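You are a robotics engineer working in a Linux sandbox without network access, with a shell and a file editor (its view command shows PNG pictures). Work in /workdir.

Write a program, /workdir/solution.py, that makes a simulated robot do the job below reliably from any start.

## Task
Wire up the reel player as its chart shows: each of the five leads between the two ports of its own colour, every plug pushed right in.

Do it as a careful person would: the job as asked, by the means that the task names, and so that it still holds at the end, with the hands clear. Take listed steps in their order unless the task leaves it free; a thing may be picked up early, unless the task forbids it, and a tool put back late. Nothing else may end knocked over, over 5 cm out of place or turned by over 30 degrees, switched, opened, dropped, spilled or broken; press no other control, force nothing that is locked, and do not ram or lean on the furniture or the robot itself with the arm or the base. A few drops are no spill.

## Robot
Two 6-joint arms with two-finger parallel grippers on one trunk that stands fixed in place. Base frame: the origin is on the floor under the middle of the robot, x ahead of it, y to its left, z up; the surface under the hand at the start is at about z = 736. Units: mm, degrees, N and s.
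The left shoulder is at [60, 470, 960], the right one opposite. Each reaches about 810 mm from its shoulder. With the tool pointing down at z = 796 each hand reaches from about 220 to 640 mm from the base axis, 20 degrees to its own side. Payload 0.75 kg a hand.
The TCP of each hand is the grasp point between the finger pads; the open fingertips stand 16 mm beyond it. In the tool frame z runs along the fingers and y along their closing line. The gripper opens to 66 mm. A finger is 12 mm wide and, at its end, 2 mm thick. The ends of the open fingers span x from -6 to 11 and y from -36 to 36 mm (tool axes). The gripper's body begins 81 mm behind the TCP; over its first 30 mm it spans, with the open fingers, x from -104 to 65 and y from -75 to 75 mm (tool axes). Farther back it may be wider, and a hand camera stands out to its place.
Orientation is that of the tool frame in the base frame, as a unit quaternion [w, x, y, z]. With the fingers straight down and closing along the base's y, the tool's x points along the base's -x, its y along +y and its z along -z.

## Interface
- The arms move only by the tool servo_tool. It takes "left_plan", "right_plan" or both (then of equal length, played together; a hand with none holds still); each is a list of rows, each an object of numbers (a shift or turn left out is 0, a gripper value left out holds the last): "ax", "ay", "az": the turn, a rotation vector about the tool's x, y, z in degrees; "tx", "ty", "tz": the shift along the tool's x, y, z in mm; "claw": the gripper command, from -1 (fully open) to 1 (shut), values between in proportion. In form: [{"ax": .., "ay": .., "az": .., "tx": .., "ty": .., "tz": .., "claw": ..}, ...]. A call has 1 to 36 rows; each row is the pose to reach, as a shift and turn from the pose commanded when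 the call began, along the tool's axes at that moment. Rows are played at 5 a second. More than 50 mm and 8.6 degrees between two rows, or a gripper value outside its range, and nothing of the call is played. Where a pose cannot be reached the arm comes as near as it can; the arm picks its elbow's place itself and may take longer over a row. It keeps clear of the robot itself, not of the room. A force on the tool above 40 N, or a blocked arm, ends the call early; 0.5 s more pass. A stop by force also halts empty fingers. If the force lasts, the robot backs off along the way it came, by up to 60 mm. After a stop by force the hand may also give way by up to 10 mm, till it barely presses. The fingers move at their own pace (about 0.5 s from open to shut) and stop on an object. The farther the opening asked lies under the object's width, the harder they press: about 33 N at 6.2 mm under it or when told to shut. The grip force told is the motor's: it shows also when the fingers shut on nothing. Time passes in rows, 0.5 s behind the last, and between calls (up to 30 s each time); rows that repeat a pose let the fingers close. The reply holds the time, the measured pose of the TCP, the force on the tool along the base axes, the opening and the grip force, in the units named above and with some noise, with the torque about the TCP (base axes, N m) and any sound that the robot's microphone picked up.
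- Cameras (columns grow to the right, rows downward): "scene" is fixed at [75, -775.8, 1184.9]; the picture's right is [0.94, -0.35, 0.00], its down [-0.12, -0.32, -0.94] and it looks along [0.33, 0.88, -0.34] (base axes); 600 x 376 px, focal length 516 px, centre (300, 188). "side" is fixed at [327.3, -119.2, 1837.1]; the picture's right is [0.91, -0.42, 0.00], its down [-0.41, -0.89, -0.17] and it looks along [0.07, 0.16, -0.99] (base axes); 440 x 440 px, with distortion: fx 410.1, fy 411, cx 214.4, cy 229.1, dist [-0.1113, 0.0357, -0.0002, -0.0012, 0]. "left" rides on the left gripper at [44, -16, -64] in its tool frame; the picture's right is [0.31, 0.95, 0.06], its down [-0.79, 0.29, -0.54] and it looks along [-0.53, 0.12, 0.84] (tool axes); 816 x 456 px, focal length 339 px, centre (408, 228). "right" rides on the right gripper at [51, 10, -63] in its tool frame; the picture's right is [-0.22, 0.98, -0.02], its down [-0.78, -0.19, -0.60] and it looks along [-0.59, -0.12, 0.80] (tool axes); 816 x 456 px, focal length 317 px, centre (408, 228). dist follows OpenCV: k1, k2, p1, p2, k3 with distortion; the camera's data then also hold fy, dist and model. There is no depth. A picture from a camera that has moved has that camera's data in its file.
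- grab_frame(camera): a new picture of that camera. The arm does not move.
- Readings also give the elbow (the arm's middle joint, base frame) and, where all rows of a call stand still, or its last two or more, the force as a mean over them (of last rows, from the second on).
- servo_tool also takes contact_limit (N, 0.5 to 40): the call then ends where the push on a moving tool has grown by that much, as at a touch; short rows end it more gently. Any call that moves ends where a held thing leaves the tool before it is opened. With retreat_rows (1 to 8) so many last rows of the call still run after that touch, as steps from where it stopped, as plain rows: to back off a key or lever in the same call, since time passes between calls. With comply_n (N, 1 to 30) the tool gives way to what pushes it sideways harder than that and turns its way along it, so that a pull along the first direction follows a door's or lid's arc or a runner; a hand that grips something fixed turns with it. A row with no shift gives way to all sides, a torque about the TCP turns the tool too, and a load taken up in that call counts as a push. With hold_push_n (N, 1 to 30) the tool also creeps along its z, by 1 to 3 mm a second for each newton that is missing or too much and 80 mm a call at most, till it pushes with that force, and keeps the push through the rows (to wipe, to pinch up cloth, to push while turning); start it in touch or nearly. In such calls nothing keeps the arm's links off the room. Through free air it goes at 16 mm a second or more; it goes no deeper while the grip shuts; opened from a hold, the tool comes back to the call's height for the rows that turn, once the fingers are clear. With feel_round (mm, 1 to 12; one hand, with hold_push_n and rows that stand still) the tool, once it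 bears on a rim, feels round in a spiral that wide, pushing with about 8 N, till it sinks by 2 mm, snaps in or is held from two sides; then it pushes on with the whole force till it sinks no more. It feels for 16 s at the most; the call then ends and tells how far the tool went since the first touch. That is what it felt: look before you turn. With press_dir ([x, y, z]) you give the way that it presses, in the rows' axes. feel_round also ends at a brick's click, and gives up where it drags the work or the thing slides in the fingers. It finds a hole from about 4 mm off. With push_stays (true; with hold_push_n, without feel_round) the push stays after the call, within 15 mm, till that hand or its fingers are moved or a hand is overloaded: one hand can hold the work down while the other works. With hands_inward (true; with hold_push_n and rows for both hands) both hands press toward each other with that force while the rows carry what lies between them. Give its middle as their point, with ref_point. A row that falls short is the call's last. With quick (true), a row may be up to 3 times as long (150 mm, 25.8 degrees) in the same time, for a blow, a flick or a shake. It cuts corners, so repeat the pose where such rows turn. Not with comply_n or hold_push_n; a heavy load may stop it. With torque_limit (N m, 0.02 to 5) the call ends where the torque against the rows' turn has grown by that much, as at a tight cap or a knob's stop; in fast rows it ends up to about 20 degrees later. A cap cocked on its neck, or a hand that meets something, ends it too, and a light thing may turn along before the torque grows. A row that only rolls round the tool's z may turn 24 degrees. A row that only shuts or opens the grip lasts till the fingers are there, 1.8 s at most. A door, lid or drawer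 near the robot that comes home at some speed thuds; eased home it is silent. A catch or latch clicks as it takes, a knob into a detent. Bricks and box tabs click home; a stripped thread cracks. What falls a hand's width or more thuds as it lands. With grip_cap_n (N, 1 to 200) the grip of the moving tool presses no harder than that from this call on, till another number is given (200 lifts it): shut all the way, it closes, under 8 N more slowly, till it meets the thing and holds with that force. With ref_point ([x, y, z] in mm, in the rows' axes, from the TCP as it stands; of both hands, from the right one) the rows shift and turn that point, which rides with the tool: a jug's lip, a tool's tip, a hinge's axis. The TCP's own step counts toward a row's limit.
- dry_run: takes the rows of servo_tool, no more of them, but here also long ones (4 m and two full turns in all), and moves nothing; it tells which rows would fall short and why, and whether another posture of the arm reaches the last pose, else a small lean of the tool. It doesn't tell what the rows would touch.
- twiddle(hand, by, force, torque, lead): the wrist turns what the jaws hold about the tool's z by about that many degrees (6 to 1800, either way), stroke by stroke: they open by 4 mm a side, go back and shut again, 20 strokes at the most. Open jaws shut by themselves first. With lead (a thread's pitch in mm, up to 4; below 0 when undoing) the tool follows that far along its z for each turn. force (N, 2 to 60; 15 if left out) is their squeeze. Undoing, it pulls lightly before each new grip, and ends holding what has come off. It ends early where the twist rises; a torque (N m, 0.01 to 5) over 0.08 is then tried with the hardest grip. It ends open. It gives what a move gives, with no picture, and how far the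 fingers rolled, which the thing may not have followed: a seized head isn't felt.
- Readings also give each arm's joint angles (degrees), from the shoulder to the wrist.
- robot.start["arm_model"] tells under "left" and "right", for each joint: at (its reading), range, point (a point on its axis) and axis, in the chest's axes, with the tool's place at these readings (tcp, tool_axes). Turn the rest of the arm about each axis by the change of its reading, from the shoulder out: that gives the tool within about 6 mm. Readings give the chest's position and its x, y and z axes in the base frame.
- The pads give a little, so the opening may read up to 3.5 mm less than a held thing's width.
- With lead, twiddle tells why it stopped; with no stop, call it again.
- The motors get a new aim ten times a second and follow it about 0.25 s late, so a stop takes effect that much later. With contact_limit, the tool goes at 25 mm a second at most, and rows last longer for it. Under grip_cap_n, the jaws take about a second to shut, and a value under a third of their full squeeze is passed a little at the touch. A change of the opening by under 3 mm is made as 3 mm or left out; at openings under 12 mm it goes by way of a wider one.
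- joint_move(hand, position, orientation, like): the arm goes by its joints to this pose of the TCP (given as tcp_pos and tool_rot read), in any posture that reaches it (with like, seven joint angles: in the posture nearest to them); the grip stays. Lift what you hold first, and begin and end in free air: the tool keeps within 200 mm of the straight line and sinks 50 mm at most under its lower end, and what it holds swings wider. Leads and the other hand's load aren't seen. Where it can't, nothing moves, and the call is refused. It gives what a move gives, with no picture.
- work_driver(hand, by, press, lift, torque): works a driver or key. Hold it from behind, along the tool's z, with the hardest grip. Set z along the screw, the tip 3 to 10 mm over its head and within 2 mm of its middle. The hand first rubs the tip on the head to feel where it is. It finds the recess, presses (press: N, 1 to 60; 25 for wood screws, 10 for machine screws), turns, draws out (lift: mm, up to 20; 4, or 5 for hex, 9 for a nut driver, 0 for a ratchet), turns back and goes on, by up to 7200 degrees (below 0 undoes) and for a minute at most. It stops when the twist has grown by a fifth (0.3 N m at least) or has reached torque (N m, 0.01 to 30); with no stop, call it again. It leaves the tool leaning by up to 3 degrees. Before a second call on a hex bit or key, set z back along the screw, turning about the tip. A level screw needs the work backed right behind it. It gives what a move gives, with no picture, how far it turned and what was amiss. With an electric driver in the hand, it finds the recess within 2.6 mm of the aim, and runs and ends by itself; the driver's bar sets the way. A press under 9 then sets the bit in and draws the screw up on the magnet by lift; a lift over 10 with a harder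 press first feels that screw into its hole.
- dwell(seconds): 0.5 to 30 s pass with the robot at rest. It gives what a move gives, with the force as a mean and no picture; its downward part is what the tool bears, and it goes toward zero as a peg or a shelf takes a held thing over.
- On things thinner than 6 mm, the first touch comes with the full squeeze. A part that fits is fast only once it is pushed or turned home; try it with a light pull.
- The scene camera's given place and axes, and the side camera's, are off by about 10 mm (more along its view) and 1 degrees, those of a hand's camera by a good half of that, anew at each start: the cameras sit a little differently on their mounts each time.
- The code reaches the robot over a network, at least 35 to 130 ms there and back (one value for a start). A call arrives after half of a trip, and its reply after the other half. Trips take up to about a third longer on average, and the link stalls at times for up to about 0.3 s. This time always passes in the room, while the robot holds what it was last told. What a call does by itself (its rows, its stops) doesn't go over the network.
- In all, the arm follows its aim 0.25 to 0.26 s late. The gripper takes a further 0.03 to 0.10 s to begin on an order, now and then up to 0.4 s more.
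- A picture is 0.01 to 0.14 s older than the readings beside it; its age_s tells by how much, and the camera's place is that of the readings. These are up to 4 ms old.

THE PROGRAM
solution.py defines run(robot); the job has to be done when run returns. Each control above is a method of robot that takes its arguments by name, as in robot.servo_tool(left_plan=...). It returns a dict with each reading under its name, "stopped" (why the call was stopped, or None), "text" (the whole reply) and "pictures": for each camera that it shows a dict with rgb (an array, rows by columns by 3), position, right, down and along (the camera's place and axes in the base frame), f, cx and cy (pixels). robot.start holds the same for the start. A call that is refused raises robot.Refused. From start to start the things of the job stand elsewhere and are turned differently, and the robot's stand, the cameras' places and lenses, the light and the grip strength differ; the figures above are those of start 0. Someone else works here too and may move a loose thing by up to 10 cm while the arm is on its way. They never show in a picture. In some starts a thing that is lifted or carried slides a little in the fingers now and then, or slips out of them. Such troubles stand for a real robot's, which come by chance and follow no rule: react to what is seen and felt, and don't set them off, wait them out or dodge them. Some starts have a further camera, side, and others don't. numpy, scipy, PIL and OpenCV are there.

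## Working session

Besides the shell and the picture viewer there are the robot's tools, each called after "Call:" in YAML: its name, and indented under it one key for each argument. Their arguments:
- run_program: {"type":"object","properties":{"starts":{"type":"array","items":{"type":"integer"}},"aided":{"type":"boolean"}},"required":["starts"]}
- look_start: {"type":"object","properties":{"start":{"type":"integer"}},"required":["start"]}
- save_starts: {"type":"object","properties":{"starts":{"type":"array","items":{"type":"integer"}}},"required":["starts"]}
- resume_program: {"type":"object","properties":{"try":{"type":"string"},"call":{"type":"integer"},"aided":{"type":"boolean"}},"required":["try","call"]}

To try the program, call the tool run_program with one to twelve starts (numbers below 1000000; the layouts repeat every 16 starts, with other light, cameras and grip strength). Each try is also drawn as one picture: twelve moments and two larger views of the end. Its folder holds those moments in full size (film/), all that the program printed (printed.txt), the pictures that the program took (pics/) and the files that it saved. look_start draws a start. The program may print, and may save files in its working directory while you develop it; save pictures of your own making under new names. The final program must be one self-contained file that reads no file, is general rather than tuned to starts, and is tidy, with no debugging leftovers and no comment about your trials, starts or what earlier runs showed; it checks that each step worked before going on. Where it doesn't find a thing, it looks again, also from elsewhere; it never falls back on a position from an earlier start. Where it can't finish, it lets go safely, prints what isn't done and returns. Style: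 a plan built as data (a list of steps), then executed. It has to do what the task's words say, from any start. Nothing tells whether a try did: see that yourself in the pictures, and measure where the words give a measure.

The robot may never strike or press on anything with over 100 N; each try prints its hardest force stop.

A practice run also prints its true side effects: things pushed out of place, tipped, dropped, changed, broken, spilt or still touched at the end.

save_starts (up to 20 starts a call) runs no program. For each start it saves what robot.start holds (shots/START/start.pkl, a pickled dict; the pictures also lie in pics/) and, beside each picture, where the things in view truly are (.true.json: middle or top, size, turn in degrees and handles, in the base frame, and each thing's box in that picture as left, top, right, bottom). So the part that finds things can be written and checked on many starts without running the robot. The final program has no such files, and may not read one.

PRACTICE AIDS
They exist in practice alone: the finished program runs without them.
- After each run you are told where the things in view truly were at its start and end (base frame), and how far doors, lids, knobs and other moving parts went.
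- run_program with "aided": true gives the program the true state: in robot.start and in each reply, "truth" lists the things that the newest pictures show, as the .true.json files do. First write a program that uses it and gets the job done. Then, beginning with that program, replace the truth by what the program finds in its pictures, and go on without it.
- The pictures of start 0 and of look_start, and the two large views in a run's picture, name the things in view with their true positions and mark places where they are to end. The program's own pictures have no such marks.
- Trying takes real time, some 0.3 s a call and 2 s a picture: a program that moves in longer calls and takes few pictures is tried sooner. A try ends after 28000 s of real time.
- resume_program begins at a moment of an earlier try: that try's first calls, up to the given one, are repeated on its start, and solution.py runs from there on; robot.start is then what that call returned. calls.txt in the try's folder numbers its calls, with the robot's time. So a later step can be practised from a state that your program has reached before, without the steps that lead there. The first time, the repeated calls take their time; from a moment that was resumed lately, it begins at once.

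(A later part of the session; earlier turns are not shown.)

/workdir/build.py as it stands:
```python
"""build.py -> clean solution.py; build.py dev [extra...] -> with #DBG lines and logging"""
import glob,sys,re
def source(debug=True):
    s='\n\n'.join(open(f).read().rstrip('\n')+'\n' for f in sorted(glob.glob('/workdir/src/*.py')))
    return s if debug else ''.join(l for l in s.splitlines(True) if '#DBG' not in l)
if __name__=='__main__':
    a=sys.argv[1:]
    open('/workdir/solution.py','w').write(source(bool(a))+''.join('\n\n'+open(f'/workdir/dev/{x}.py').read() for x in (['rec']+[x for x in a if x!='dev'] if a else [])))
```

```bash
cd /workdir && cat src/50_arm.py src/55_bench.py src/45_spotting.py && python3 build.py dev && python3 -c "import solution"
```

```text
# ---------------------------------------------------------------- arms

FULL_OPENING = 66.0
# The joints are soft, so each one's aim has to lead it:
SAG = np.radians([0, 2.2, 1.46, 1.96, 0.83, 0]) / 1000  # against the arm's weight, for each millimetre of lever,
STICK = np.radians([0.14, 0.14, 0.32, 0.16, 0.18, 0.12])  # against its friction,
DRAG = np.radians([0, 1.31, 0.09, 0.46, 0.48, 0]) / 1000  # which grows with that lever,
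GIVE = np.radians([0.8, 0.33, 0.2, 0.85, 0.45, 1.0]) / 1000  # and for each N mm of further load.
AIM_NOISE = np.repeat([0.65, 0.003], 3)  # an aim is off by about this much, in millimetres and radians
MOST_LEAD = 75.0  # an arm that trails its aim by much more counts as blocked


class Setback(Exception):
    """A step did not work out."""


class Stopped(Setback):
    """The robot ended a move early."""


class Arm:
    """One arm. Poses given to it and told by it are true ones: the readings, corrected by its calibration."""

    def __init__(self, robot, name):
        self.robot, self.name = robot, name
        self.side = 1 if name == "left" else -1
        self.model = self.chain = Chain(robot.start["arm_model"][name], np.array(robot.start["chest position"]))
        self.correction = np.zeros(len(CORRECTION_SPREAD))
        self.mount = self.told_mount = between(self.chain.tool, told_camera(robot.start["pictures"][name]))
        self.tint = np.ones(3, np.float32)
        self.twin, self.clicked = None, False
        self.trim = np.zeros(6)  # further lead against the pull of a cable
        self.read(robot.start)
        self.aim, self.goal, self.heading = self.lead(self.joints), self.joints, np.zeros(6)

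    def read(self, reply):
        w, x, y, z = reply[self.name + "_tool_rot"]
        told = pose_from_axes(reply[self.name + "_tcp_pos"], Rotation.from_quat([x, y, z, w]).as_matrix().T)
        self.posture = list(reply[self.name + "_joint angles"])
        rounded = np.radians(self.posture)[self.chain.moving]
        exact = self.chain.inverse(told, rounded)
        self.joints = rounded if exact is None else exact
        self.opening = reply[self.name + "_width"]
        self.force = np.array(reply[self.name + "_ft_force"])
        self.clicked |= "snap" in (reply.get("heard") or "")

    @property
    def tool(self):
        return self.model.forward(self.joints)

    @property
    def miss(self):
        return distance(self.tool, self.model.forward(self.goal))

    def mirrored(self, x, y, z, yaw=0, pitch=0, roll=0):
        """A pose that is given for the left arm, for this one."""
        return tool_pose((x, self.side * y, z), self.side * yaw, pitch, self.side * roll)

    def look(self):
        self.read(self.robot.dwell(seconds=0.5))
        return View(self, self.robot.grab_frame(camera=self.name)["pictures"][self.name])

    def lead(self, joints, heading=0.0, force=(0, 0, 0)):
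        """The aim that brings the joints here, when they come with this heading and the tool pushes with this force."""
        levers = self.model.jacobian(joints)[:3]
        friction = (STICK + DRAG * abs(levers[2])) * heading
        return self.chain.forward(joints + self.trim + SAG * levers[2] + friction + GIVE * (force @ levers))

    def bearable(self, force):
        """The push, slanted away from the shoulder by as much as the soft first joint needs."""
        for slant in np.arange(0, 1, 0.02):
            slanted = force + self.side * slant * np.cross(force, (0, 0, 1))
            if distance(self.lead(self.joints, force=slanted), self.chain.forward(self.joints)) < MOST_LEAD:
                break
        return slanted

    def rest(self):
        """Commands the pose that holds the arm where it is, so that later shifts start from a known aim."""
        self.aim = self.lead(self.joints)
        x, y, z, w = Rotation.from_matrix(self.aim[:3, :3]).as_quat().tolist()
        with contextlib.suppress(self.robot.Refused):
            self.read(self.robot.joint_move(
                hand=self.name, position=self.aim[:3, 3].tolist(), orientation=[w, x, y, z], like=self.posture))
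        self.goal, self.heading = self.joints, np.zeros(6)

    def play(self, aims, opening=None):
        for first in range(0, len(aims), 36):
            rows = []
            for aim in aims[first:first + 36]:
                step = unscrew(between(self.aim, aim)) / DEGREES
                rows.append(dict(zip(("tx", "ty", "tz", "ax", "ay", "az"), step.round(4).tolist())))
                if opening is not None:
                    rows[-1]["claw"] = float(1 - 2 * opening / FULL_OPENING)
            try:
                reply = self.robot.servo_tool(**{self.name + "_plan": rows})
            except self.robot.Refused as refusal:
                self.rest()
                raise Setback(f"a move was refused: {refusal}") from refusal
            self.aim = aim
            self.read(reply)
            if reply["stopped"] or "out of reach" in reply["text"]:
                dbg(' STOPPED', str(reply["stopped"])[:90]) #DBG
                self.rest()
                self.twin.rest()  # a stop changes the aims of both arms
                raise Stopped(reply["stopped"] or "a pose was out of reach")

    def set_fingers(self, opening):
        self.play([self.aim] * 4, opening)

    def follow(self, path, opening=None, force=(0, 0, 0)):
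        aims, last = [self.aim], self.joints
        for joints in path:
            self.heading = np.clip(self.heading + (joints - last) / np.radians(0.06), -1, 1)
            self.goal = last = joints
            aims += straight_line(aims[-1], self.lead(joints, self.heading, force), 40)
        self.play(aims[1:], opening)

    def reach(self, goal, joints):
        joints = self.model.inverse(goal, joints)
        if joints is None:
            raise Setback("a pose is out of reach")
        return joints

    def ease(self, goal):
        """By how many degrees the arm keeps from a stretched elbow and from a straight or rolled-over wrist."""
        joints = self.model.inverse(goal, self.chain.zero)
        if joints is None:
            return -100.0
        elbow, roll, wrist = np.degrees(joints[2:5])
        return min(elbow - 28, (100 - abs(roll)) / 2, wrist - 10)

    def strain(self, goal, direction):
        """How ill the arm is placed for a push in this direction: by the force that its friction takes up,
        by the force that a small error in its aim makes, and by the lever on its soft first joint."""
        joints = self.model.inverse(goal, self.chain.zero)
        if joints is None:
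            return 45.0
        jacobian = self.model.jacobian(joints)
        inverse = np.linalg.pinv(jacobian)
        drag = (STICK + DRAG * abs(jacobian[2])) / GIVE @ abs(inverse[:, :3] @ direction)
        jitter = np.linalg.norm((inverse.T / GIVE @ inverse)[:2] * AIM_NOISE)
        return min(45.0, drag / 2 + jitter / 4 + abs(jacobian[:3, 0] @ direction) / 40)

    def way_to(self, goal, pace):
        """Joint angles that take the TCP straight to the goal, while the wrist's joints turn evenly."""
        start, end, path = self.model.forward(self.goal), self.reach(goal, self.chain.zero), []
        count = 2 + int(max(distance(start, goal), 360 * abs(end - self.goal).max()) / pace)
        for part in (1 - np.cos(np.linspace(0, np.pi, count + 1)[1:])) / 2:
            joints, place = self.goal + part * (end - self.goal), (start + part * (goal - start))[:3, 3]
            for _ in range(3):
                error = place - self.model.forward(joints)[:3, 3]
                joints[:3] += np.linalg.lstsq(self.model.jacobian(joints)[:3, :3], error, rcond=0.02)[0]
            path.append(joints)
        return path

    def travel(self, goal, opening=None):
        self.follow(self.way_to(goal, 25.0), opening)

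    def move(self, goal, opening=None, pace=15.0, force=(0, 0, 0)):
        """Shifts and turns the tool evenly to the goal, by pace millimetres a row."""
        path = [self.goal]
        for frame in straight_line(self.model.forward(self.goal), goal, pace):
            path.append(self.reach(frame, path[-1]))
        self.follow(path[1:], opening, force)
# ---------------------------------------------------------------- the bench

DEVICE_HEIGHT, DEVICE_DEPTH, END_DEVICE_HALF_WIDTH = 74.0, 110.0, 38.0
FINGERTIP = np.array([FINGER_MIDDLE, 0, FINGER_END])
FINGER_SECTIONS = np.array([(-81, 22, 4, 40), (-30, 20, 4, 22), (16, 5, 0, 2)])  # z, half width, inner and outer y
FINGER_ROOM = 7.0  # between a plug and each open finger


def hand_points(arm, opening):
    """Points on the fingers, the camera and the near end of the gripper's body, in the tool frame."""
    depths = np.linspace(-81, 16, 30)
    half, inner, outer = (np.interp(depths, FINGER_SECTIONS[:, 0], sizes) for sizes in FINGER_SECTIONS.T[1:])
    finger = np.array([lattice(np.linspace(-x, x, 5), np.linspace(near, far, 4), [z])
                       for x, near, far, z in zip(half, inner, outer, depths)]) + [FINGER_MIDDLE, opening / 2, 0]
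    camera = arm.mount[:3, 3] + lattice(*[np.linspace(-12, 12, 4)] * 3)
    body = lattice(np.linspace(-104, 65, 18), np.linspace(-75, 75, 16), [-81])
    return np.vstack([part.reshape(-1, 3) for part in (finger, finger * [1, -1, 1], camera, body)])


class Bench:
    """The table with the row of devices. The row's frame lies on the table, in the line of their fronts."""

    def __init__(self, ports):
        places = np.array([port.frame[:3, 3] for port in ports])
        self.ports = ports
        self.scale = np.sort(np.linalg.norm(np.diff(places, axis=0), axis=1))[:4].mean() / PORT_PITCH
        self.row = raised(pose(places.mean(axis=0), angles(ports[0].frame)[0]), -PORT_HEIGHT * self.scale)
        self.table = self.row[2, 3]
        self.left, self.right = within(self.row, places[[0, -1]])[:, 1]
        self.kinds = {colour: PlugKind(colour, self.scale) for colour in COLOURS}

    def mate(self, port):
        return next(other for other in self.ports if other.colour == port.colour and other is not port)

    def blocks(self, but):
        """Opposite corners, in the row's frame, of the devices and of the plugs that stick out of them."""
        end = END_DEVICE_HALF_WIDTH * self.scale
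        yield (0, self.right - end, -50), (DEVICE_DEPTH, self.left + end, DEVICE_HEIGHT * self.scale)
        for port in self.ports:
            if port.taken and port is not but:
                for part in self.kinds[port.colour].parts[:3]:
                    corners = within(self.row, carry(port.frame, part))
                    yield corners.min(axis=0) - [0, 0, 100], corners.max(axis=0)

    def clearance(self, points, but=None):
        """How far the points keep from the devices, and from the plugs in all ports but one."""
        points = within(self.row, points)
        return min(np.maximum(low - points, points - high).max(axis=-1).min() for low, high in self.blocks(but))

    def may_lie_at(self, frame):
        place = carry(frame, BODY)
        x, y, _ = within(self.row, place)
        return x < 80 and self.right - 190 < y < self.left + 130 and self.clearance([place + [0, 0, 55]]) > 0

    def loose_plugs(self, view, colour):
        """The plugs of this colour that the picture shows lying on the table."""
        def sight_line(frame):
            return unit(within(view.camera, carry(frame, BODY)))

        ray = view.tool[:3, :3] @ [-0.3, 0, 1]
        centre = view.camera[:3, 3] + ray * (self.table - view.camera[2, 3]) / ray[2]
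        seated = [sight_line(port.frame) for port in self.ports if port.taken and port.colour == colour]
        return [match for match in spot_plugs(view, self.kinds[colour], self.table, centre, 210)
                if self.may_lie_at(match.frame)
                and all(np.linalg.norm(sight_line(match.frame) - line) > 0.06 for line in seated)]

    def shadow(self, port, frame):
        """From 0 to 1: how much the cable out of this port hangs over a plug that lies in this frame."""
        x, y, _ = within(port.frame, carry(frame, BODY))
        return np.exp(-(y / 30) ** 2) * np.clip((x + 190) / 120, 0, 1)

    def buries(self, port, frame):
        """Whether a plug in this port would keep the fingers from one that lies in this frame."""
        x, y, _ = within(port.frame, carry(frame, BODY))
        return x > -75 and abs(y) < 42

    def free_spots(self, views, colour, near):
        """Frames in which to lay a plug down, facing the row: first those clear of other leads and near a place."""
        places = carry(self.row, lattice(np.arange(-220, -40), np.arange(self.right - 40, self.left + 40), [2.0]))[:, :, 0]
        clutter = np.full(places.shape[:2], 0.3)
        for view in views:
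            rgb, shown = plan_view(view, places)
            leads = np.any([lead_mask(rgb, other) > 0.6 for other in COLOURS if other != colour], axis=0)
            clutter[shown & ~leads] = 0
        clutter = ndimage.gaussian_filter(clutter, (16, 14))
        lying = pose((16, 0, self.kinds[colour].height / 2 - 2))
        rated = []
        for place, cluttered in zip(*(grid[40:-30:20, 30:-30:15].reshape(-1, *grid.shape[2:]) for grid in (places, clutter))):
            spot = pose(place, angles(self.row)[0]) @ lying
            shade = sum(self.shadow(port, spot) for port in self.ports if port.taken)
            rated.append((30 * cluttered + shade + distance(spot, near) / 250, spot))
        return [spot for _, spot in sorted(rated, key=lambda pair: pair[0])]
# ---------------------------------------------------------------- spotting loose plugs

BODY = np.array([-18.0, 0, 0])  # the middle of a plug's body and boot


def plan_view(view, places):
    """The colours that a picture shows at these places, with the table near 1, and where it shows them at all."""
    in_camera = within(view.camera, places)
    pixels = view.pixels(in_camera)
    shown = view.shows(pixels) & (in_camera[..., 2] > 20) & ~behind_fingers(view, within(view.tool, places), 0.5)
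    rgb = sample(blurred(view.rgb, 0.7), pixels) / view.arm.tint
    return rgb / (np.percentile(rgb[shown], 65) + 1 if shown.any() else 1), shown


def has_colour(rgb, colour):
    hue, saturation = hue_and_saturation(rgb)
    if colour == "white":
        return (saturation < 0.3) & (rgb.max(axis=-1) > 0.3)
    return (hue_distance(hue, colour) < 24) & (saturation > 0.42) & (rgb.max(axis=-1) > 0.12)


def lead_mask(rgb, colour):
    """From 0 to 1: where a plan view of 1 mm shows a lead of this colour."""
    if colour != "white":
        return np.float32(has_colour(rgb, colour))
    pale = np.where(hue_and_saturation(rgb)[1] < 0.3, paleness(blurred(rgb, 0.7)), -0.1)
    disc = cv2.getStructuringElement(cv2.MORPH_ELLIPSE, (21, 21))
    return np.tanh(cv2.morphologyEx(pale, cv2.MORPH_TOPHAT, disc) / 0.15) * has_colour(rgb, colour)


def likeness(kind, rgb, shown):
    """For each cell of a plan view of 1 mm: how much it looks like a plug's front, and the plug's yaw."""
    mask = blurred(lead_mask(rgb, kind.colour) * shown, 0.8)
    bright = blurred(np.log(rgb.max(axis=2) + 0.1), 0.8)
    cells = np.argwhere(ndimage.maximum_filter(ndimage.minimum_filter(mask, 5), 9) > 0.4)
    half, body, boot = kind.width / 2, np.linspace(3 - kind.length, -2, 4), [-kind.length - 7, -kind.length - 12]
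    yaws, values = np.arange(0, 360, 8), []
    for yaw in yaws:
        def probe(image, along, across):
            steps = np.rint(np.array(list(itertools.product(along, across))) @ pose(yaw=-yaw)[:2, :2]).astype(int)
            return image[tuple(np.clip(cells[:, None] + steps, 0, np.array(shown.shape) - 1).T)].mean(axis=0)

        value = (0.7 * probe(mask, body, [2.5 - half, 0, half - 2.5]) + 0.3 * probe(mask, boot, [0])
                 - 0.6 * probe(mask, body, [-half - 4, half + 4]) - 0.4 * probe(mask, boot, [-7, 7])
                 - 0.5 * probe(mask, [7, 11], [-1, 1]))
        if kind.colour == "white":
            pin = np.minimum(probe(bright, [8, 11], [-5, 5]), probe(bright, body, [0])) - probe(bright, [8, 11], [0])
            value *= 0.5 + 0.5 * np.tanh(pin / 0.2)
        values.append(value)
    score, heading = np.zeros((2, *shown.shape))
    score[tuple(cells.T)], heading[tuple(cells.T)] = np.max(values, axis=0), yaws[np.argmax(values, axis=0)]
    return score, heading


def filled(view, kind, frame):
    """The share of a plug's body that has the lead's colour in the picture."""
    points = carry(frame, list(itertools.product(np.linspace(2 - kind.length, -2, 12), (-3, 0, 3), [1])))
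    pixels = view.pixels(within(view.camera, points))
    seen = ~behind_fingers(view, within(view.tool, points)) & ~other_lead(view, pixels, kind.colour)
    return np.sum(seen & has_colour(sample(view.rgb, pixels) / view.arm.tint / 150, kind.colour)) / max(seen.sum(), 12)


def distinct(matches):
    """The best of each heap of matches that lie on the same plug, the best first."""
    kept = []
    for match in sorted(matches, key=lambda match: -match.support * (2 + match.visible)):
        if all(np.linalg.norm(carry(match.frame, BODY) - carry(other.frame, BODY)) > 20 for other in kept):
            kept.append(match)
    return kept


def spot_plugs(view, kind, table, centre, reach):
    """The plugs of one kind that lie on the table within reach of the centre, as far as one picture tells."""
    grid = np.moveaxis(np.mgrid[-reach:reach, -reach:reach], 0, -1) + centre[:2]
    places = np.insert(grid, 2, table + kind.height / 2, axis=2)
    score, yaws = likeness(kind, *plan_view(view, places))
    matches = []
    for _ in range(10 if kind.colour == "white" else 6):
        cell = np.unravel_index(score.argmax(), score.shape)
        if score[cell] < 0.35:
            break
        guess = pose(places[cell], yaws[cell])
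        match = kind.fit([view], guess, (2.5, 1.5, 1.5, 8, 2, 4))
        fresh = all(distance(guess @ kind.middle, known.frame @ kind.middle) > 18 for known in matches)
        if fresh and not kind.round and not kind.believes(match):
            tipped = [kind.fit([view], kind.rolled(guess, roll), (2.5, 2.5, 1.5, 8, 3, 15)) for roll in (-40, 40, 85)]
            match = max(match, *tipped, key=lambda rival: rival.support + 0.08 * (rival is match))
        if match.visible > 0.4 and match.support > 0.55 and filled(view, kind, match.frame) > 0.6:
            matches.append(match)
        score[np.linalg.norm(places - places[cell], axis=2) < 10] = 0
    return distinct(matches)


def trace_cable(view, kind, frame):
    """Places on the cable behind a plug where the fingers would meet nothing else: how far along it each one is,
    and the frame that the plug would have if the cable ran straight on from there."""
    corner, step = np.array([-170, -120]), pose((-10, 0, 0))
    places = carry(frame, lattice(np.arange(corner[0], 60), np.arange(corner[1], 120), [2 - kind.height / 2]))
    rgb, shown = plan_view(view, places[:, :, 0])
    own = blurred(lead_mask(rgb, kind.colour) * shown, 1.5)
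    leads = np.float32(np.any([lead_mask(rgb, colour) > 0.6 for colour in COLOURS], axis=0))
    ways = [(0.0, [pose((-kind.length - 6, 0, 0))])]
    for _ in range(9):
        ways = [(score - (turn / 50) ** 2, way + [way[-1] @ pose(yaw=turn) @ step])
                for score, way in ways for turn in range(-30, 31, 6)]
        colours = sample(own, np.array([way[-1][:2, 3] - corner for _, way in ways])[:, ::-1])
        ways = sorted(((score + colour, way) for colour, (score, way) in zip(colours, ways)), key=lambda pair: -pair[0])[:30]
    for count, place in enumerate(ways[0][1]):
        middle, beside = (carry(place, lattice(range(-6, 5), across, [0]))[..., 1::-1] - corner[::-1]
                          for across in ([0], np.r_[-12:-6, 7:13]))
        if sample(own, middle).mean() > 0.4 and sample(leads, beside).mean() < 0.08:
            along = kind.length + 6 + 10 * count
            yield -along, frame @ place @ pose((along, 0, 0))
```

```bash
cd /workdir && sed -i 's/np.r_\[-12:-6, 7:13\]/np.r_[-12:-5, 6:13]/' src/45_spotting.py && python3 build.py dev && python3 -c "import solution"
```

```text
(no output)
```

Call:
run_program:
  starts: [21,31,19,28,30,32,20,25,17,18,22,23]

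```text
start 21: the program ran to its end; ended at 2317 s after 1680 calls; force stops 7, the hardest at 54 N; side effects: none; picture: runs/021_start21/film.png
truly, at the start (base frame, mm): red sound lead middle [367.0, -41.0, 740.0]; red sound plug middle [492.0, -44.0, 743.0], turned -108.0 degrees; red sound plug middle [469.0, -113.0, 743.0], turned -108.0 degrees; blue usb lead middle [349.0, 68.0, 741.0]; blue usb plug middle [472.0, 79.0, 743.0], turned -101.0 degrees; blue usb plug middle [456.0, 8.0, 743.0], turned -101.0 degrees; white sound lead middle [313.0, 118.0, 741.0]; white sound plug middle [414.0, 191.0, 743.0], turned -72.0 degrees; white sound plug middle [439.0, 122.0, 743.0], turned -72.0 degrees; green power lead middle [320.0, -198.0, 741.0]; green power plug middle [437.0, -237.0, 744.0], turned -125.0 degrees; green power plug middle [395.0, -295.0, 744.0], turned -125.0 degrees; yellow video lead middle [310.0, 247.0, 741.0]; yellow video plug middle [391.0, 339.0, 744.0], turned -59.0 degrees; yellow video plug middle [429.0, 278.0, 744.0], turned -59.0 degrees; hourglass middle [446.0, 563.0, 806.0], turned -93.0 degrees
truly, at the end (base frame, mm): red sound lead middle [400.0, -147.0, 755.0]; red sound plug middle [505.0, -26.0, 776.0], turned -92.0 degrees; red sound plug middle [492.0, -289.0, 776.0], turned -93.0 degrees; blue usb lead middle [430.0, 31.0, 756.0]; blue usb plug middle [506.0, 61.0, 776.0], turned -94.0 degrees; blue usb plug middle [498.0, -110.0, 776.0], turned -93.0 degrees; white sound lead middle [421.0, 242.0, 757.0]; white sound plug middle [523.0, 379.0, 776.0], turned -92.0 degrees; white sound plug middle [513.0, 146.0, 776.0], turned -92.0 degrees; green power lead middle [434.0, -67.0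, 769.0]; green power plug middle [504.0, 17.0, 777.0], turned -94.0 degrees; green power plug middle [495.0, -197.0, 776.0], turned -94.0 degrees; yellow video lead middle [399.0, 184.0, 755.0]; yellow video plug middle [515.0, 257.0, 776.0], turned -92.0 degrees; yellow video plug middle [508.0, 103.0, 776.0], turned -93.0 degrees; tiny paintbrush middle [267.0, -399.0, 779.0], turned 87.0 degrees

start 31: the program ran to its end; ended at 1261 s after 950 calls; force stops 1, the hardest at 40 N; side effects: none; picture: runs/021_start31/film.png
truly, at the start (base frame, mm): red sound lead middle [367.0, -154.0, 738.0]; red sound plug middle [493.0, -158.0, 740.0], turned -108.0 degrees; red sound plug middle [469.0, -226.0, 740.0], turned -109.0 degrees; blue usb lead middle [376.0, -79.0, 738.0]; blue usb plug middle [458.0, 14.0, 739.0], turned -57.0 degrees; blue usb plug middle [494.0, -47.0, 739.0], turned -60.0 degrees; white sound lead middle [306.0, 153.0, 739.0]; white sound plug middle [431.0, 141.0, 740.0], turned -107.0 degrees; white sound plug middle [402.0, 73.0, 740.0], turned -115.0 degrees; green power lead middle [266.0, -226.0, 737.0]; green power plug middle [384.0, -257.0, 740.0], turned -122.0 degrees; green power plug middle [346.0, -318.0, 740.0], turned -122.0 degrees; yellow video lead middle [325.0, 207.0, 737.0]; yellow video plug middle [414.0, 284.0, 740.0], turned -71.0 degrees; yellow video plug middle [452.0, 219.0, 740.0], turned -68.0 degrees
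truly, at the end (base frame, mm): red sound lead middle [432.0, -183.0, 756.0]; red sound plug middle [524.0, -59.0, 772.0], turned -87.0 degrees; red sound plug middle [535.0, -324.0, 772.0], turned -88.0 degrees; blue usb lead middle [411.0, -65.0, 752.0]; blue usb plug middle [518.0, 25.0, 772.0], turned -87.0 degrees; blue usb plug middle [526.0, -145.0, 772.0], turned -87.0 degrees; white sound lead middle [416.0, 209.0, 765.0]; white sound plug middle [504.0, 344.0, 772.0], turned 94.0 degrees; white sound plug middle [516.0, 109.0, 772.0], turned 93.0 degrees; green power lead middle [422.0, -147.0, 754.0]; green power plug middle [520.0, -17.0, 772.0], turned -87.0 degrees; green power plug middle [530.0, -233.0, 772.0], turned -87.0 degrees; yellow video lead middle [407.0, 171.0, 755.0]; yellow video plug middle [508.0, 222.0, 772.0], turned -88.0 degrees; yellow video plug middle [516.0, 67.0, 772.0], turned -88.0 degrees; tiny paintbrush middle [320.0, -455.0, 779.0], turned 93.0 degrees

start 19: the program ran to its end; ended at 1405 s after 1087 calls; force stops 1, the hardest at 40 N; side effects: none; picture: runs/021_start19/film.png
truly, at the start (base frame, mm): red sound lead middle [280.0, -132.0, 744.0]; red sound plug middle [405.0, -129.0, 746.0], turned -106.0 degrees; red sound plug middle [385.0, -199.0, 746.0], turned -106.0 degrees; blue usb lead middle [305.0, 43.0, 746.0]; blue usb plug middle [418.0, -1.0, 746.0], turned -128.0 degrees; blue usb plug middle [375.0, -59.0, 746.0], turned -128.0 degrees; white sound lead middle [312.0, 122.0, 745.0]; white sound plug middle [438.0, 132.0, 746.0], turned -102.0 degrees; white sound plug middle [419.0, 62.0, 746.0], turned -103.0 degrees; green power lead middle [336.0, -393.0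, 744.0]; green power plug middle [456.0, -365.0, 747.0], turned -94.0 degrees; green power plug middle [450.0, -437.0, 747.0], turned -94.0 degrees; yellow video lead middle [274.0, 176.0, 744.0]; yellow video plug middle [376.0, 245.0, 747.0], turned -73.0 degrees; yellow video plug middle [396.0, 176.0, 747.0], turned -72.0 degrees; tiny paintbrush middle [249.0, -501.0, 786.0], turned 86.0 degrees
truly, at the end (base frame, mm): red sound lead middle [391.0, -252.0, 758.0]; red sound plug middle [498.0, -133.0, 779.0], turned -94.0 degrees; red sound plug middle [478.0, -397.0, 779.0], turned -94.0 degrees; blue usb lead middle [385.0, -125.0, 759.0]; blue usb plug middle [502.0, -48.0, 779.0], turned -94.0 degrees; blue usb plug middle [490.0, -218.0, 779.0], turned -94.0 degrees; white sound lead middle [412.0, 160.0, 759.0]; white sound plug middle [526.0, 271.0, 779.0], turned -94.0 degrees; white sound plug middle [511.0, 36.0, 779.0], turned -95.0 degrees; green power lead middle [422.0, -181.0, 768.0]; green power plug middle [499.0, -91.0, 779.0], turned -94.0 degrees; green power plug middle [484.0, -305.0, 779.0], turned -95.0 degrees; yellow video lead middle [398.0, 82.0, 759.0]; yellow video plug middle [516.0, 148.0, 778.0], turned -94.0 degrees; yellow video plug middle [505.0, -6.0, 779.0], turned -96.0 degrees; hourglass middle [453.0, 457.0, 805.0], turned -94.0 degrees

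start 28: the program ran to its end; ended at 1302 s after 1013 calls; force stops 5, the hardest at 40 N; side effects: none; picture: runs/021_start28/film.png
truly, at the start (base frame, mm): red sound lead middle [300.0, -201.0, 738.0]; red sound plug middle [426.0, -214.0, 741.0], turned -113.0 degrees; red sound plug middle [398.0, -281.0, 741.0], turned -113.0 degrees; blue usb lead middle [285.0, -27.0, 738.0]; blue usb plug middle [403.0, 12.0, 740.0], turned -88.0 degrees; blue usb plug middle [405.0, -60.0, 740.0], turned -88.0 degrees; white sound lead middle [343.0, 149.0, 738.0]; white sound plug middle [469.0, 164.0, 741.0], turned -100.0 degrees; white sound plug middle [457.0, 93.0, 741.0], turned -100.0 degrees; green power lead middle [304.0, -411.0, 738.0]; green power plug middle [412.0, -350.0, 742.0], turned -77.0 degrees; green power plug middle [428.0, -420.0, 742.0], turned -77.0 degrees; yellow video lead middle [274.0, 197.0, 739.0]; yellow video plug middle [376.0, 270.0, 741.0], turned -71.0 degrees; yellow video plug middle [398.0, 201.0, 741.0], turned -71.0 degrees; tiny paintbrush middle [223.0, -495.0, 780.0], turned 82.0 degrees
truly, at the end (base frame, mm): red sound lead middle [369.0, -262.0, 756.0]; red sound plug middle [489.0, -151.0, 776.0], turned -98.0 degrees; red sound plug middle [453.0, -406.0, 776.0], turned -98.0 degrees; blue usb lead middle [375.0, -129.0, 755.0]; blue usb plug middle [499.0, -60.0, 776.0], turned -97.0 degrees; blue usb plug middle [475.0, -228.0, 776.0], turned -98.0 degrees; white sound lead middle [423.0, 160.0, 755.0]; white sound plug middle [547.0, 257.0, 776.0], turned -98.0 degrees; white sound plug middle [515.0, 31.0, 776.0], turned -98.0 degrees; green power lead middle [369.0,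 -200.0, 756.0]; green power plug middle [493.0, -106.0, 776.0], turned -97.0 degrees; green power plug middle [463.0, -315.0, 776.0], turned -98.0 degrees; yellow video lead middle [403.0, 78.0, 754.0]; yellow video plug middle [527.0, 136.0, 776.0], turned -98.0 degrees; yellow video plug middle [506.0, -14.0, 776.0], turned -98.0 degrees; hourglass middle [493.0, 446.0, 806.0], turned -98.0 degrees

start 30: the program ran to its end; ended at 1211 s after 973 calls; force stops 2, the hardest at 40 N; side effects: none; picture: runs/021_start30/film.png
truly, at the start (base frame, mm): red sound lead middle [265.0, -207.0, 734.0]; red sound plug middle [365.0, -130.0, 737.0], turned -69.0 degrees; red sound plug middle [391.0, -197.0, 737.0], turned -69.0 degrees; blue usb lead middle [279.0, -52.0, 734.0]; blue usb plug middle [384.0, 15.0, 737.0], turned -74.0 degrees; blue usb plug middle [403.0, -55.0, 737.0], turned -74.0 degrees; white sound lead middle [333.0, 81.0, 734.0]; white sound plug middle [445.0, 139.0, 737.0], turned -79.0 degrees; white sound plug middle [459.0, 68.0, 737.0], turned -79.0 degrees; green power lead middle [339.0, -261.0, 734.0]; green power plug middle [461.0, -211.0, 738.0], turned -114.0 degrees; green power plug middle [431.0, -276.0, 738.0], turned -114.0 degrees; yellow video lead middle [378.0, 301.0, 734.0]; yellow video plug middle [496.0, 262.0, 737.0], turned -125.0 degrees; yellow video plug middle [455.0, 203.0, 737.0], turned -125.0 degrees; hourglass middle [442.0, 465.0, 794.0], turned -94.0 degrees
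truly, at the end (base frame, mm): red sound lead middle [368.0, -248.0, 753.0]; red sound plug middle [480.0, -129.0, 771.0], turned -94.0 degrees; red sound plug middle [460.0, -389.0, 771.0], turned -95.0 degrees; blue usb lead middle [365.0, -115.0, 751.0]; blue usb plug middle [484.0, -40.0, 771.0], turned -94.0 degrees; blue usb plug middle [472.0, -209.0, 771.0], turned -94.0 degrees; white sound lead middle [394.0, 167.0, 751.0]; white sound plug middle [510.0, 279.0, 771.0], turned -94.0 degrees; white sound plug middle [493.0, 50.0, 771.0], turned -95.0 degrees; green power lead middle [372.0, -209.0, 753.0]; green power plug middle [481.0, -84.0, 771.0], turned -95.0 degrees; green power plug middle [465.0, -297.0, 772.0], turned -95.0 degrees; yellow video lead middle [380.0, 93.0, 750.0]; yellow video plug middle [499.0, 157.0, 771.0], turned -94.0 degrees; yellow video plug middle [488.0, 5.0, 771.0], turned -94.0 degrees; hourglass middle [442.0, 465.0, 794.0], turned -94.0 degrees

start 32: the program ran to its end; ended at 1310 s after 999 calls; force stops 2, the hardest at 40 N; side effects: none; picture: runs/021_start32/film.png
truly, at the start (base frame, mm): red sound lead middle [265.0, -67.0, 738.0]; red sound plug middle [391.0, -62.0, 741.0], turned -105.0 degrees; red sound plug middle [372.0, -132.0, 741.0], turned -105.0 degrees; blue usb lead middle [356.0, 78.0, 738.0]; blue usb plug middle [459.0, 145.0, 740.0], turned -77.0 degrees; blue usb plug middle [480.0, 75.0, 740.0], turned -74.0 degrees; white sound lead middle [261.0, 67.0, 739.0]; white sound plug middle [325.0, 171.0, 741.0], turned -50.0 degrees; white sound plug middle [386.0, 109.0, 741.0], turned -58.0 degrees; green power lead middle [419.0, -249.0, 738.0];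 green power plug middle [536.0, -209.0, 742.0], turned -88.0 degrees; green power plug middle [538.0, -281.0, 742.0], turned -88.0 degrees; yellow video lead middle [292.0, 340.0, 738.0]; yellow video plug middle [399.0, 402.0, 741.0], turned -77.0 degrees; yellow video plug middle [415.0, 332.0, 741.0], turned -77.0 degrees; tiny paintbrush middle [361.0, -425.0, 779.0], turned 99.0 degrees
truly, at the end (base frame, mm): red sound lead middle [437.0, -154.0, 756.0]; red sound plug middle [517.0, -11.0, 774.0], turned -80.0 degrees; red sound plug middle [558.0, -272.0, 774.0], turned -82.0 degrees; blue usb lead middle [404.0, -29.0, 754.0]; blue usb plug middle [501.0, 73.0, 774.0], turned -80.0 degrees; blue usb plug middle [528.0, -94.0, 774.0], turned -81.0 degrees; white sound lead middle [368.0, 249.0, 755.0]; white sound plug middle [452.0, 390.0, 774.0], turned -80.0 degrees; white sound plug middle [490.0, 159.0, 774.0], turned -80.0 degrees; green power lead middle [420.0, -96.0, 756.0]; green power plug middle [508.0, 31.0, 774.0], turned -80.0 degrees; green power plug middle [542.0, -181.0, 774.0], turned -81.0 degrees; yellow video lead middle [373.0, 200.0, 754.0]; yellow video plug middle [470.0, 268.0, 774.0], turned -81.0 degrees; yellow video plug middle [494.0, 116.0, 774.0], turned -81.0 degrees; tiny paintbrush middle [361.0, -425.0, 779.0], turned 99.0 degrees

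start 20: the program ran to its end; ended at 1569 s after 1129 calls; force stops 4, the hardest at 40 N; side effects: none; picture: runs/021_start20/film.png
truly, at the start (base frame, mm): red sound lead middle [322.0, -62.0, 750.0]; red sound plug middle [446.0, -32.0, 752.0], turned -89.0 degrees; red sound plug middle [440.0, -104.0, 752.0], turned -95.0 degrees; blue usb lead middle [360.0, -19.0, 749.0]; blue usb plug middle [406.0, 90.0, 752.0], turned -45.0 degrees; blue usb plug middle [472.0, 48.0, 752.0], turned -42.0 degrees; white sound lead middle [275.0, 182.0, 749.0]; white sound plug middle [365.0, 270.0, 752.0], turned -63.0 degrees; white sound plug middle [398.0, 206.0, 752.0], turned -63.0 degrees; green power lead middle [487.0, -294.0, 749.0]; green power plug middle [583.0, -216.0, 753.0], turned -68.0 degrees; green power plug middle [610.0, -282.0, 753.0], turned -68.0 degrees; yellow video lead middle [348.0, 247.0, 750.0]; yellow video plug middle [415.0, 351.0, 752.0], turned -50.0 degrees; yellow video plug middle [461.0, 296.0, 752.0], turned -50.0 degrees; tiny paintbrush middle [417.0, -383.0, 789.0], turned 103.0 degrees
truly, at the end (base frame, mm): red sound lead middle [474.0, -114.0, 767.0]; red sound plug middle [545.0, 37.0, 786.0], turned -77.0 degrees; red sound plug middle [602.0, -218.0, 786.0], turned -78.0 degrees; blue usb lead middle [433.0, 13.0, 766.0]; blue usb plug middle [523.0, 123.0, 786.0], turned -76.0 degrees; blue usb plug middle [561.0, -42.0, 786.0], turned -78.0 degrees; white sound lead middle [375.0, 299.0, 766.0]; white sound plug middle [455.0, 436.0, 786.0], turned -77.0 degrees; white sound plug middle [506.0, 210.0, 786.0], turned -77.0 degrees; green power lead middle [451.0, -47.0, 766.0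]; green power plug middle [533.0, 79.0, 786.0], turned -76.0 degrees; green power plug middle [580.0, -128.0, 786.0], turned -78.0 degrees; yellow video lead middle [385.0, 217.0, 766.0]; yellow video plug middle [480.0, 315.0, 786.0], turned -77.0 degrees; yellow video plug middle [513.0, 167.0, 786.0], turned -77.0 degrees; tiny paintbrush middle [417.0, -383.0, 789.0], turned 103.0 degrees

start 25: the program ran to its end; ended at 1138 s after 948 calls; force stops 1, the hardest at 40 N; side effects: none; picture: runs/021_start25/film.png
truly, at the start (base frame, mm): red sound lead middle [319.0, -190.0, 744.0]; red sound plug middle [396.0, -89.0, 745.0], turned -54.0 degrees; red sound plug middle [440.0, -149.0, 745.0], turned -58.0 degrees; blue usb lead middle [276.0, -35.0, 744.0]; blue usb plug middle [381.0, 32.0, 745.0], turned -74.0 degrees; blue usb plug middle [400.0, -38.0, 745.0], turned -74.0 degrees; white sound lead middle [332.0, 21.0, 743.0]; white sound plug middle [443.0, 83.0, 745.0], turned -77.0 degrees; white sound plug middle [459.0, 13.0, 745.0], turned -77.0 degrees; green power lead middle [312.0, -219.0, 744.0]; green power plug middle [438.0, -229.0, 747.0], turned -108.0 degrees; green power plug middle [411.0, -292.0, 746.0], turned -110.0 degrees; yellow video lead middle [300.0, 215.0, 743.0]; yellow video plug middle [385.0, 306.0, 746.0], turned -60.0 degrees; yellow video plug middle [422.0, 244.0, 746.0], turned -60.0 degrees; tiny paintbrush middle [306.0, -450.0, 784.0], turned 93.0 degrees
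truly, at the end (base frame, mm): red sound lead middle [405.0, -193.0, 759.0]; red sound plug middle [502.0, -63.0, 781.0], turned -87.0 degrees; red sound plug middle [515.0, -320.0, 781.0], turned -87.0 degrees; blue usb lead middle [386.0, -53.0, 758.0]; blue usb plug middle [494.0, 30.0, 781.0], turned -87.0 degrees; blue usb plug middle [503.0, -140.0, 781.0], turned -87.0 degrees; white sound lead middle [386.0, 208.0, 762.0]; white sound plug middle [482.0, 349.0, 781.0], turned -87.0 degrees; white sound plug middle [493.0, 122.0, 781.0], turned -87.0 degrees; green power lead middle [392.0, -128.0, 761.0]; green power plug middle [497.0, -17.0, 781.0], turned -87.0 degrees; green power plug middle [507.0, -228.0, 781.0], turned -88.0 degrees; yellow video lead middle [375.0, 164.0, 761.0]; yellow video plug middle [485.0, 227.0, 781.0], turned -87.0 degrees; yellow video plug middle [492.0, 76.0, 781.0], turned -88.0 degrees; tiny paintbrush middle [306.0, -450.0, 784.0], turned 93.0 degrees

start 17: the program ran to its end; ended at 1189 s after 951 calls; force stops 1, the hardest at 40 N; side effects: none; picture: runs/021_start17/film.png
truly, at the start (base frame, mm): red sound lead middle [301.0, -83.0, 741.0]; red sound plug middle [427.0, -83.0, 744.0], turned -101.0 degrees; red sound plug middle [409.0, -149.0, 744.0], turned -103.0 degrees; blue usb lead middle [316.0, -53.0, 742.0]; blue usb plug middle [401.0, 37.0, 743.0], turned -61.0 degrees; blue usb plug middle [437.0, -25.0, 743.0], turned -60.0 degrees; white sound lead middle [265.0, 198.0, 741.0]; white sound plug middle [385.0, 237.0, 744.0], turned -89.0 degrees; white sound plug middle [387.0, 165.0, 744.0], turned -89.0 degrees; green power lead middle [358.0, -360.0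, 741.0]; green power plug middle [439.0, -270.0, 744.0], turned -54.0 degrees; green power plug middle [481.0, -328.0, 744.0], turned -54.0 degrees; yellow video lead middle [324.0, 333.0, 741.0]; yellow video plug middle [444.0, 364.0, 744.0], turned -92.0 degrees; yellow video plug middle [441.0, 292.0, 744.0], turned -92.0 degrees; tiny paintbrush middle [348.0, -439.0, 780.0], turned 97.0 degrees
truly, at the end (base frame, mm): red sound lead middle [453.0, -173.0, 769.0]; red sound plug middle [548.0, -293.0, 779.0], turned -83.0 degrees; red sound plug middle [517.0, -36.0, 779.0], turned -83.0 degrees; blue usb lead middle [418.0, -78.0, 761.0]; blue usb plug middle [503.0, 54.0, 778.0], turned -83.0 degrees; blue usb plug middle [524.0, -115.0, 779.0], turned -83.0 degrees; white sound lead middle [373.0, 244.0, 758.0]; white sound plug middle [466.0, 371.0, 779.0], turned -83.0 degrees; white sound plug middle [494.0, 144.0, 779.0], turned -83.0 degrees; green power lead middle [413.0, -107.0, 758.0]; green power plug middle [509.0, 8.0, 778.0], turned -82.0 degrees; green power plug middle [535.0, -202.0, 779.0], turned -83.0 degrees; yellow video lead middle [374.0, 161.0, 758.0]; yellow video plug middle [479.0, 249.0, 779.0], turned -83.0 degrees; yellow video plug middle [497.0, 99.0, 778.0], turned -83.0 degrees; tiny paintbrush middle [348.0, -439.0, 780.0], turned 97.0 degrees

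start 18: the program ran to its end; ended at 221 s after 140 calls; force stops 0; side effects: none; picture: runs/021_start18/film.png
truly, at the start (base frame, mm): red sound lead middle [269.0, -132.0, 751.0]; red sound plug middle [390.0, -168.0, 753.0], turned -122.0 degrees; red sound plug middle [354.0, -231.0, 753.0], turned -123.0 degrees; blue usb lead middle [310.0, -103.0, 750.0]; blue usb plug middle [415.0, -37.0, 752.0], turned -76.0 degrees; blue usb plug middle [436.0, -107.0, 752.0], turned -75.0 degrees; white sound lead middle [272.0, 51.0, 750.0]; white sound plug middle [385.0, 109.0, 753.0], turned -80.0 degrees; white sound plug middle [398.0, 38.0, 753.0], turned -80.0 degrees; green power lead middle [270.0, -340.0, 750.0]; green power plug middle [392.0, -309.0, 754.0], turned -93.0 degrees; green power plug middle [388.0, -381.0, 754.0], turned -93.0 degrees; yellow video lead middle [401.0, 250.0, 750.0]; yellow video plug middle [526.0, 256.0, 753.0], turned -104.0 degrees; yellow video plug middle [508.0, 186.0, 753.0], turned -104.0 degrees; hourglass middle [483.0, 429.0, 818.0], turned -98.0 degrees
truly, at the end (base frame, mm): red sound lead middle [269.0, -132.0, 751.0]; red sound plug middle [390.0, -168.0, 753.0], turned -122.0 degrees; red sound plug middle [354.0, -231.0, 753.0], turned -123.0 degrees; blue usb lead middle [310.0, -103.0, 750.0]; blue usb plug middle [415.0, -37.0, 752.0], turned -76.0 degrees; blue usb plug middle [436.0, -107.0, 752.0], turned -75.0 degrees; white sound lead middle [272.0, 51.0, 750.0]; green power lead middle [270.0, -340.0, 750.0]; green power plug middle [392.0, -309.0, 754.0], turned -93.0 degrees; green power plug middle [388.0, -381.0, 754.0], turned -93.0 degrees; yellow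 video lead middle [401.0, 250.0, 750.0]; yellow video plug middle [526.0, 256.0, 753.0], turned -104.0 degrees; yellow video plug middle [508.0, 186.0, 753.0], turned -104.0 degrees; hourglass middle [483.0, 429.0, 818.0], turned -98.0 degrees; knurled cap nut middle [371.0, 455.0, 756.0], turned 82.0 degrees; tiny paintbrush middle [216.0, -513.0, 790.0], turned 82.0 degrees
Not done: find the ports (not all ports were seen)
Not done: plug in the five leads (the ports were not found)

start 22: the program ran to its end; ended at 1135 s after 912 calls; force stops 4, the hardest at 40 N; side effects: none; picture: runs/021_start22/film.png
truly, at the start (base frame, mm): red sound lead middle [319.0, -148.0, 745.0]; red sound plug middle [415.0, -66.0, 747.0], turned -66.0 degrees; red sound plug middle [445.0, -132.0, 747.0], turned -66.0 degrees; blue usb lead middle [294.0, 10.0, 746.0]; blue usb plug middle [399.0, 75.0, 747.0], turned -77.0 degrees; blue usb plug middle [417.0, 4.0, 747.0], turned -76.0 degrees; white sound lead middle [343.0, 47.0, 745.0]; white sound plug middle [411.0, 143.0, 747.0], turned -58.0 degrees; white sound plug middle [472.0, 90.0, 747.0], turned -57.0 degrees; green power lead middle [371.0, -256.0, 745.0]; green power plug middle [492.0, -228.0, 748.0], turned -94.0 degrees; green power plug middle [486.0, -300.0, 748.0], turned -94.0 degrees; yellow video lead middle [334.0, 277.0, 745.0]; yellow video plug middle [447.0, 328.0, 748.0], turned -83.0 degrees; yellow video plug middle [456.0, 256.0, 748.0], turned -83.0 degrees; tiny paintbrush middle [386.0, -411.0, 784.0], turned 100.0 degrees
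truly, at the end (base frame, mm): red sound lead middle [454.0, -142.0, 763.0]; red sound plug middle [533.0, 2.0, 782.0], turned -79.0 degrees; red sound plug middle [579.0, -254.0, 782.0], turned -80.0 degrees; blue usb lead middle [418.0, -14.0, 762.0]; blue usb plug middle [514.0, 90.0, 782.0], turned -80.0 degrees; blue usb plug middle [544.0, -77.0, 782.0], turned -81.0 degrees; white sound lead middle [378.0, 259.0, 765.0]; white sound plug middle [460.0, 405.0, 782.0], turned -79.0 degrees; white sound plug middle [501.0, 179.0, 782.0], turned -80.0 degrees; green power lead middle [435.0, -82.0, 763.0]; green power plug middle [522.0, 45.0, 782.0], turned -79.0 degrees; green power plug middle [560.0, -164.0, 782.0], turned -80.0 degrees; yellow video lead middle [381.0, 213.0, 763.0]; yellow video plug middle [479.0, 284.0, 782.0], turned -80.0 degrees; yellow video plug middle [506.0, 134.0, 782.0], turned -80.0 degrees; tiny paintbrush middle [386.0, -411.0, 784.0], turned 100.0 degrees

start 23: the program ran to its end; ended at 224 s after 140 calls; force stops 0; side effects: none; picture: runs/021_start23/film.png
truly, at the start (base frame, mm): red sound lead middle [398.0, -104.0, 745.0]; red sound plug middle [497.0, -26.0, 748.0], turned -68.0 degrees; red sound plug middle [524.0, -92.0, 748.0], turned -68.0 degrees; blue usb lead middle [317.0, 12.0, 745.0]; blue usb plug middle [422.0, 78.0, 748.0], turned -75.0 degrees; blue usb plug middle [441.0, 8.0, 748.0], turned -75.0 degrees; white sound lead middle [258.0, 254.0, 747.0]; white sound plug middle [385.0, 257.0, 748.0], turned -96.0 degrees; white sound plug middle [368.0, 194.0, 748.0], turned -105.0 degrees; green power lead middle [387.0, -297.0, 745.0]; green power plug middle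 [466.0, -201.0, 749.0], turned -56.0 degrees; green power plug middle [506.0, -261.0, 749.0], turned -56.0 degrees; yellow video lead middle [273.0, 322.0, 745.0]; yellow video plug middle [371.0, 398.0, 748.0], turned -69.0 degrees; yellow video plug middle [397.0, 331.0, 748.0], turned -70.0 degrees; tiny paintbrush middle [397.0, -388.0, 787.0], turned 102.0 degrees
truly, at the end (base frame, mm): red sound lead middle [398.0, -104.0, 745.0]; red sound plug middle [497.0, -26.0, 748.0], turned -68.0 degrees; red sound plug middle [524.0, -92.0, 748.0], turned -68.0 degrees; blue usb lead middle [317.0, 12.0, 745.0]; blue usb plug middle [422.0, 78.0, 748.0], turned -75.0 degrees; blue usb plug middle [441.0, 8.0, 748.0], turned -75.0 degrees; white sound lead middle [258.0, 254.0, 747.0]; white sound plug middle [385.0, 257.0, 748.0], turned -96.0 degrees; white sound plug middle [368.0, 194.0, 748.0], turned -105.0 degrees; green power lead middle [387.0, -297.0, 745.0]; green power plug middle [466.0, -201.0, 749.0], turned -56.0 degrees; green power plug middle [506.0, -261.0, 749.0], turned -56.0 degrees; yellow video lead middle [273.0, 322.0, 745.0]; yellow video plug middle [371.0, 398.0, 748.0], turned -69.0 degrees; yellow video plug middle [397.0, 331.0, 748.0], turned -70.0 degrees; tiny paintbrush middle [397.0, -388.0, 787.0], turned 102.0 degrees
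Not done: find the ports (not all ports were seen)
Not done: plug in the five leads (the ports were not found)
```

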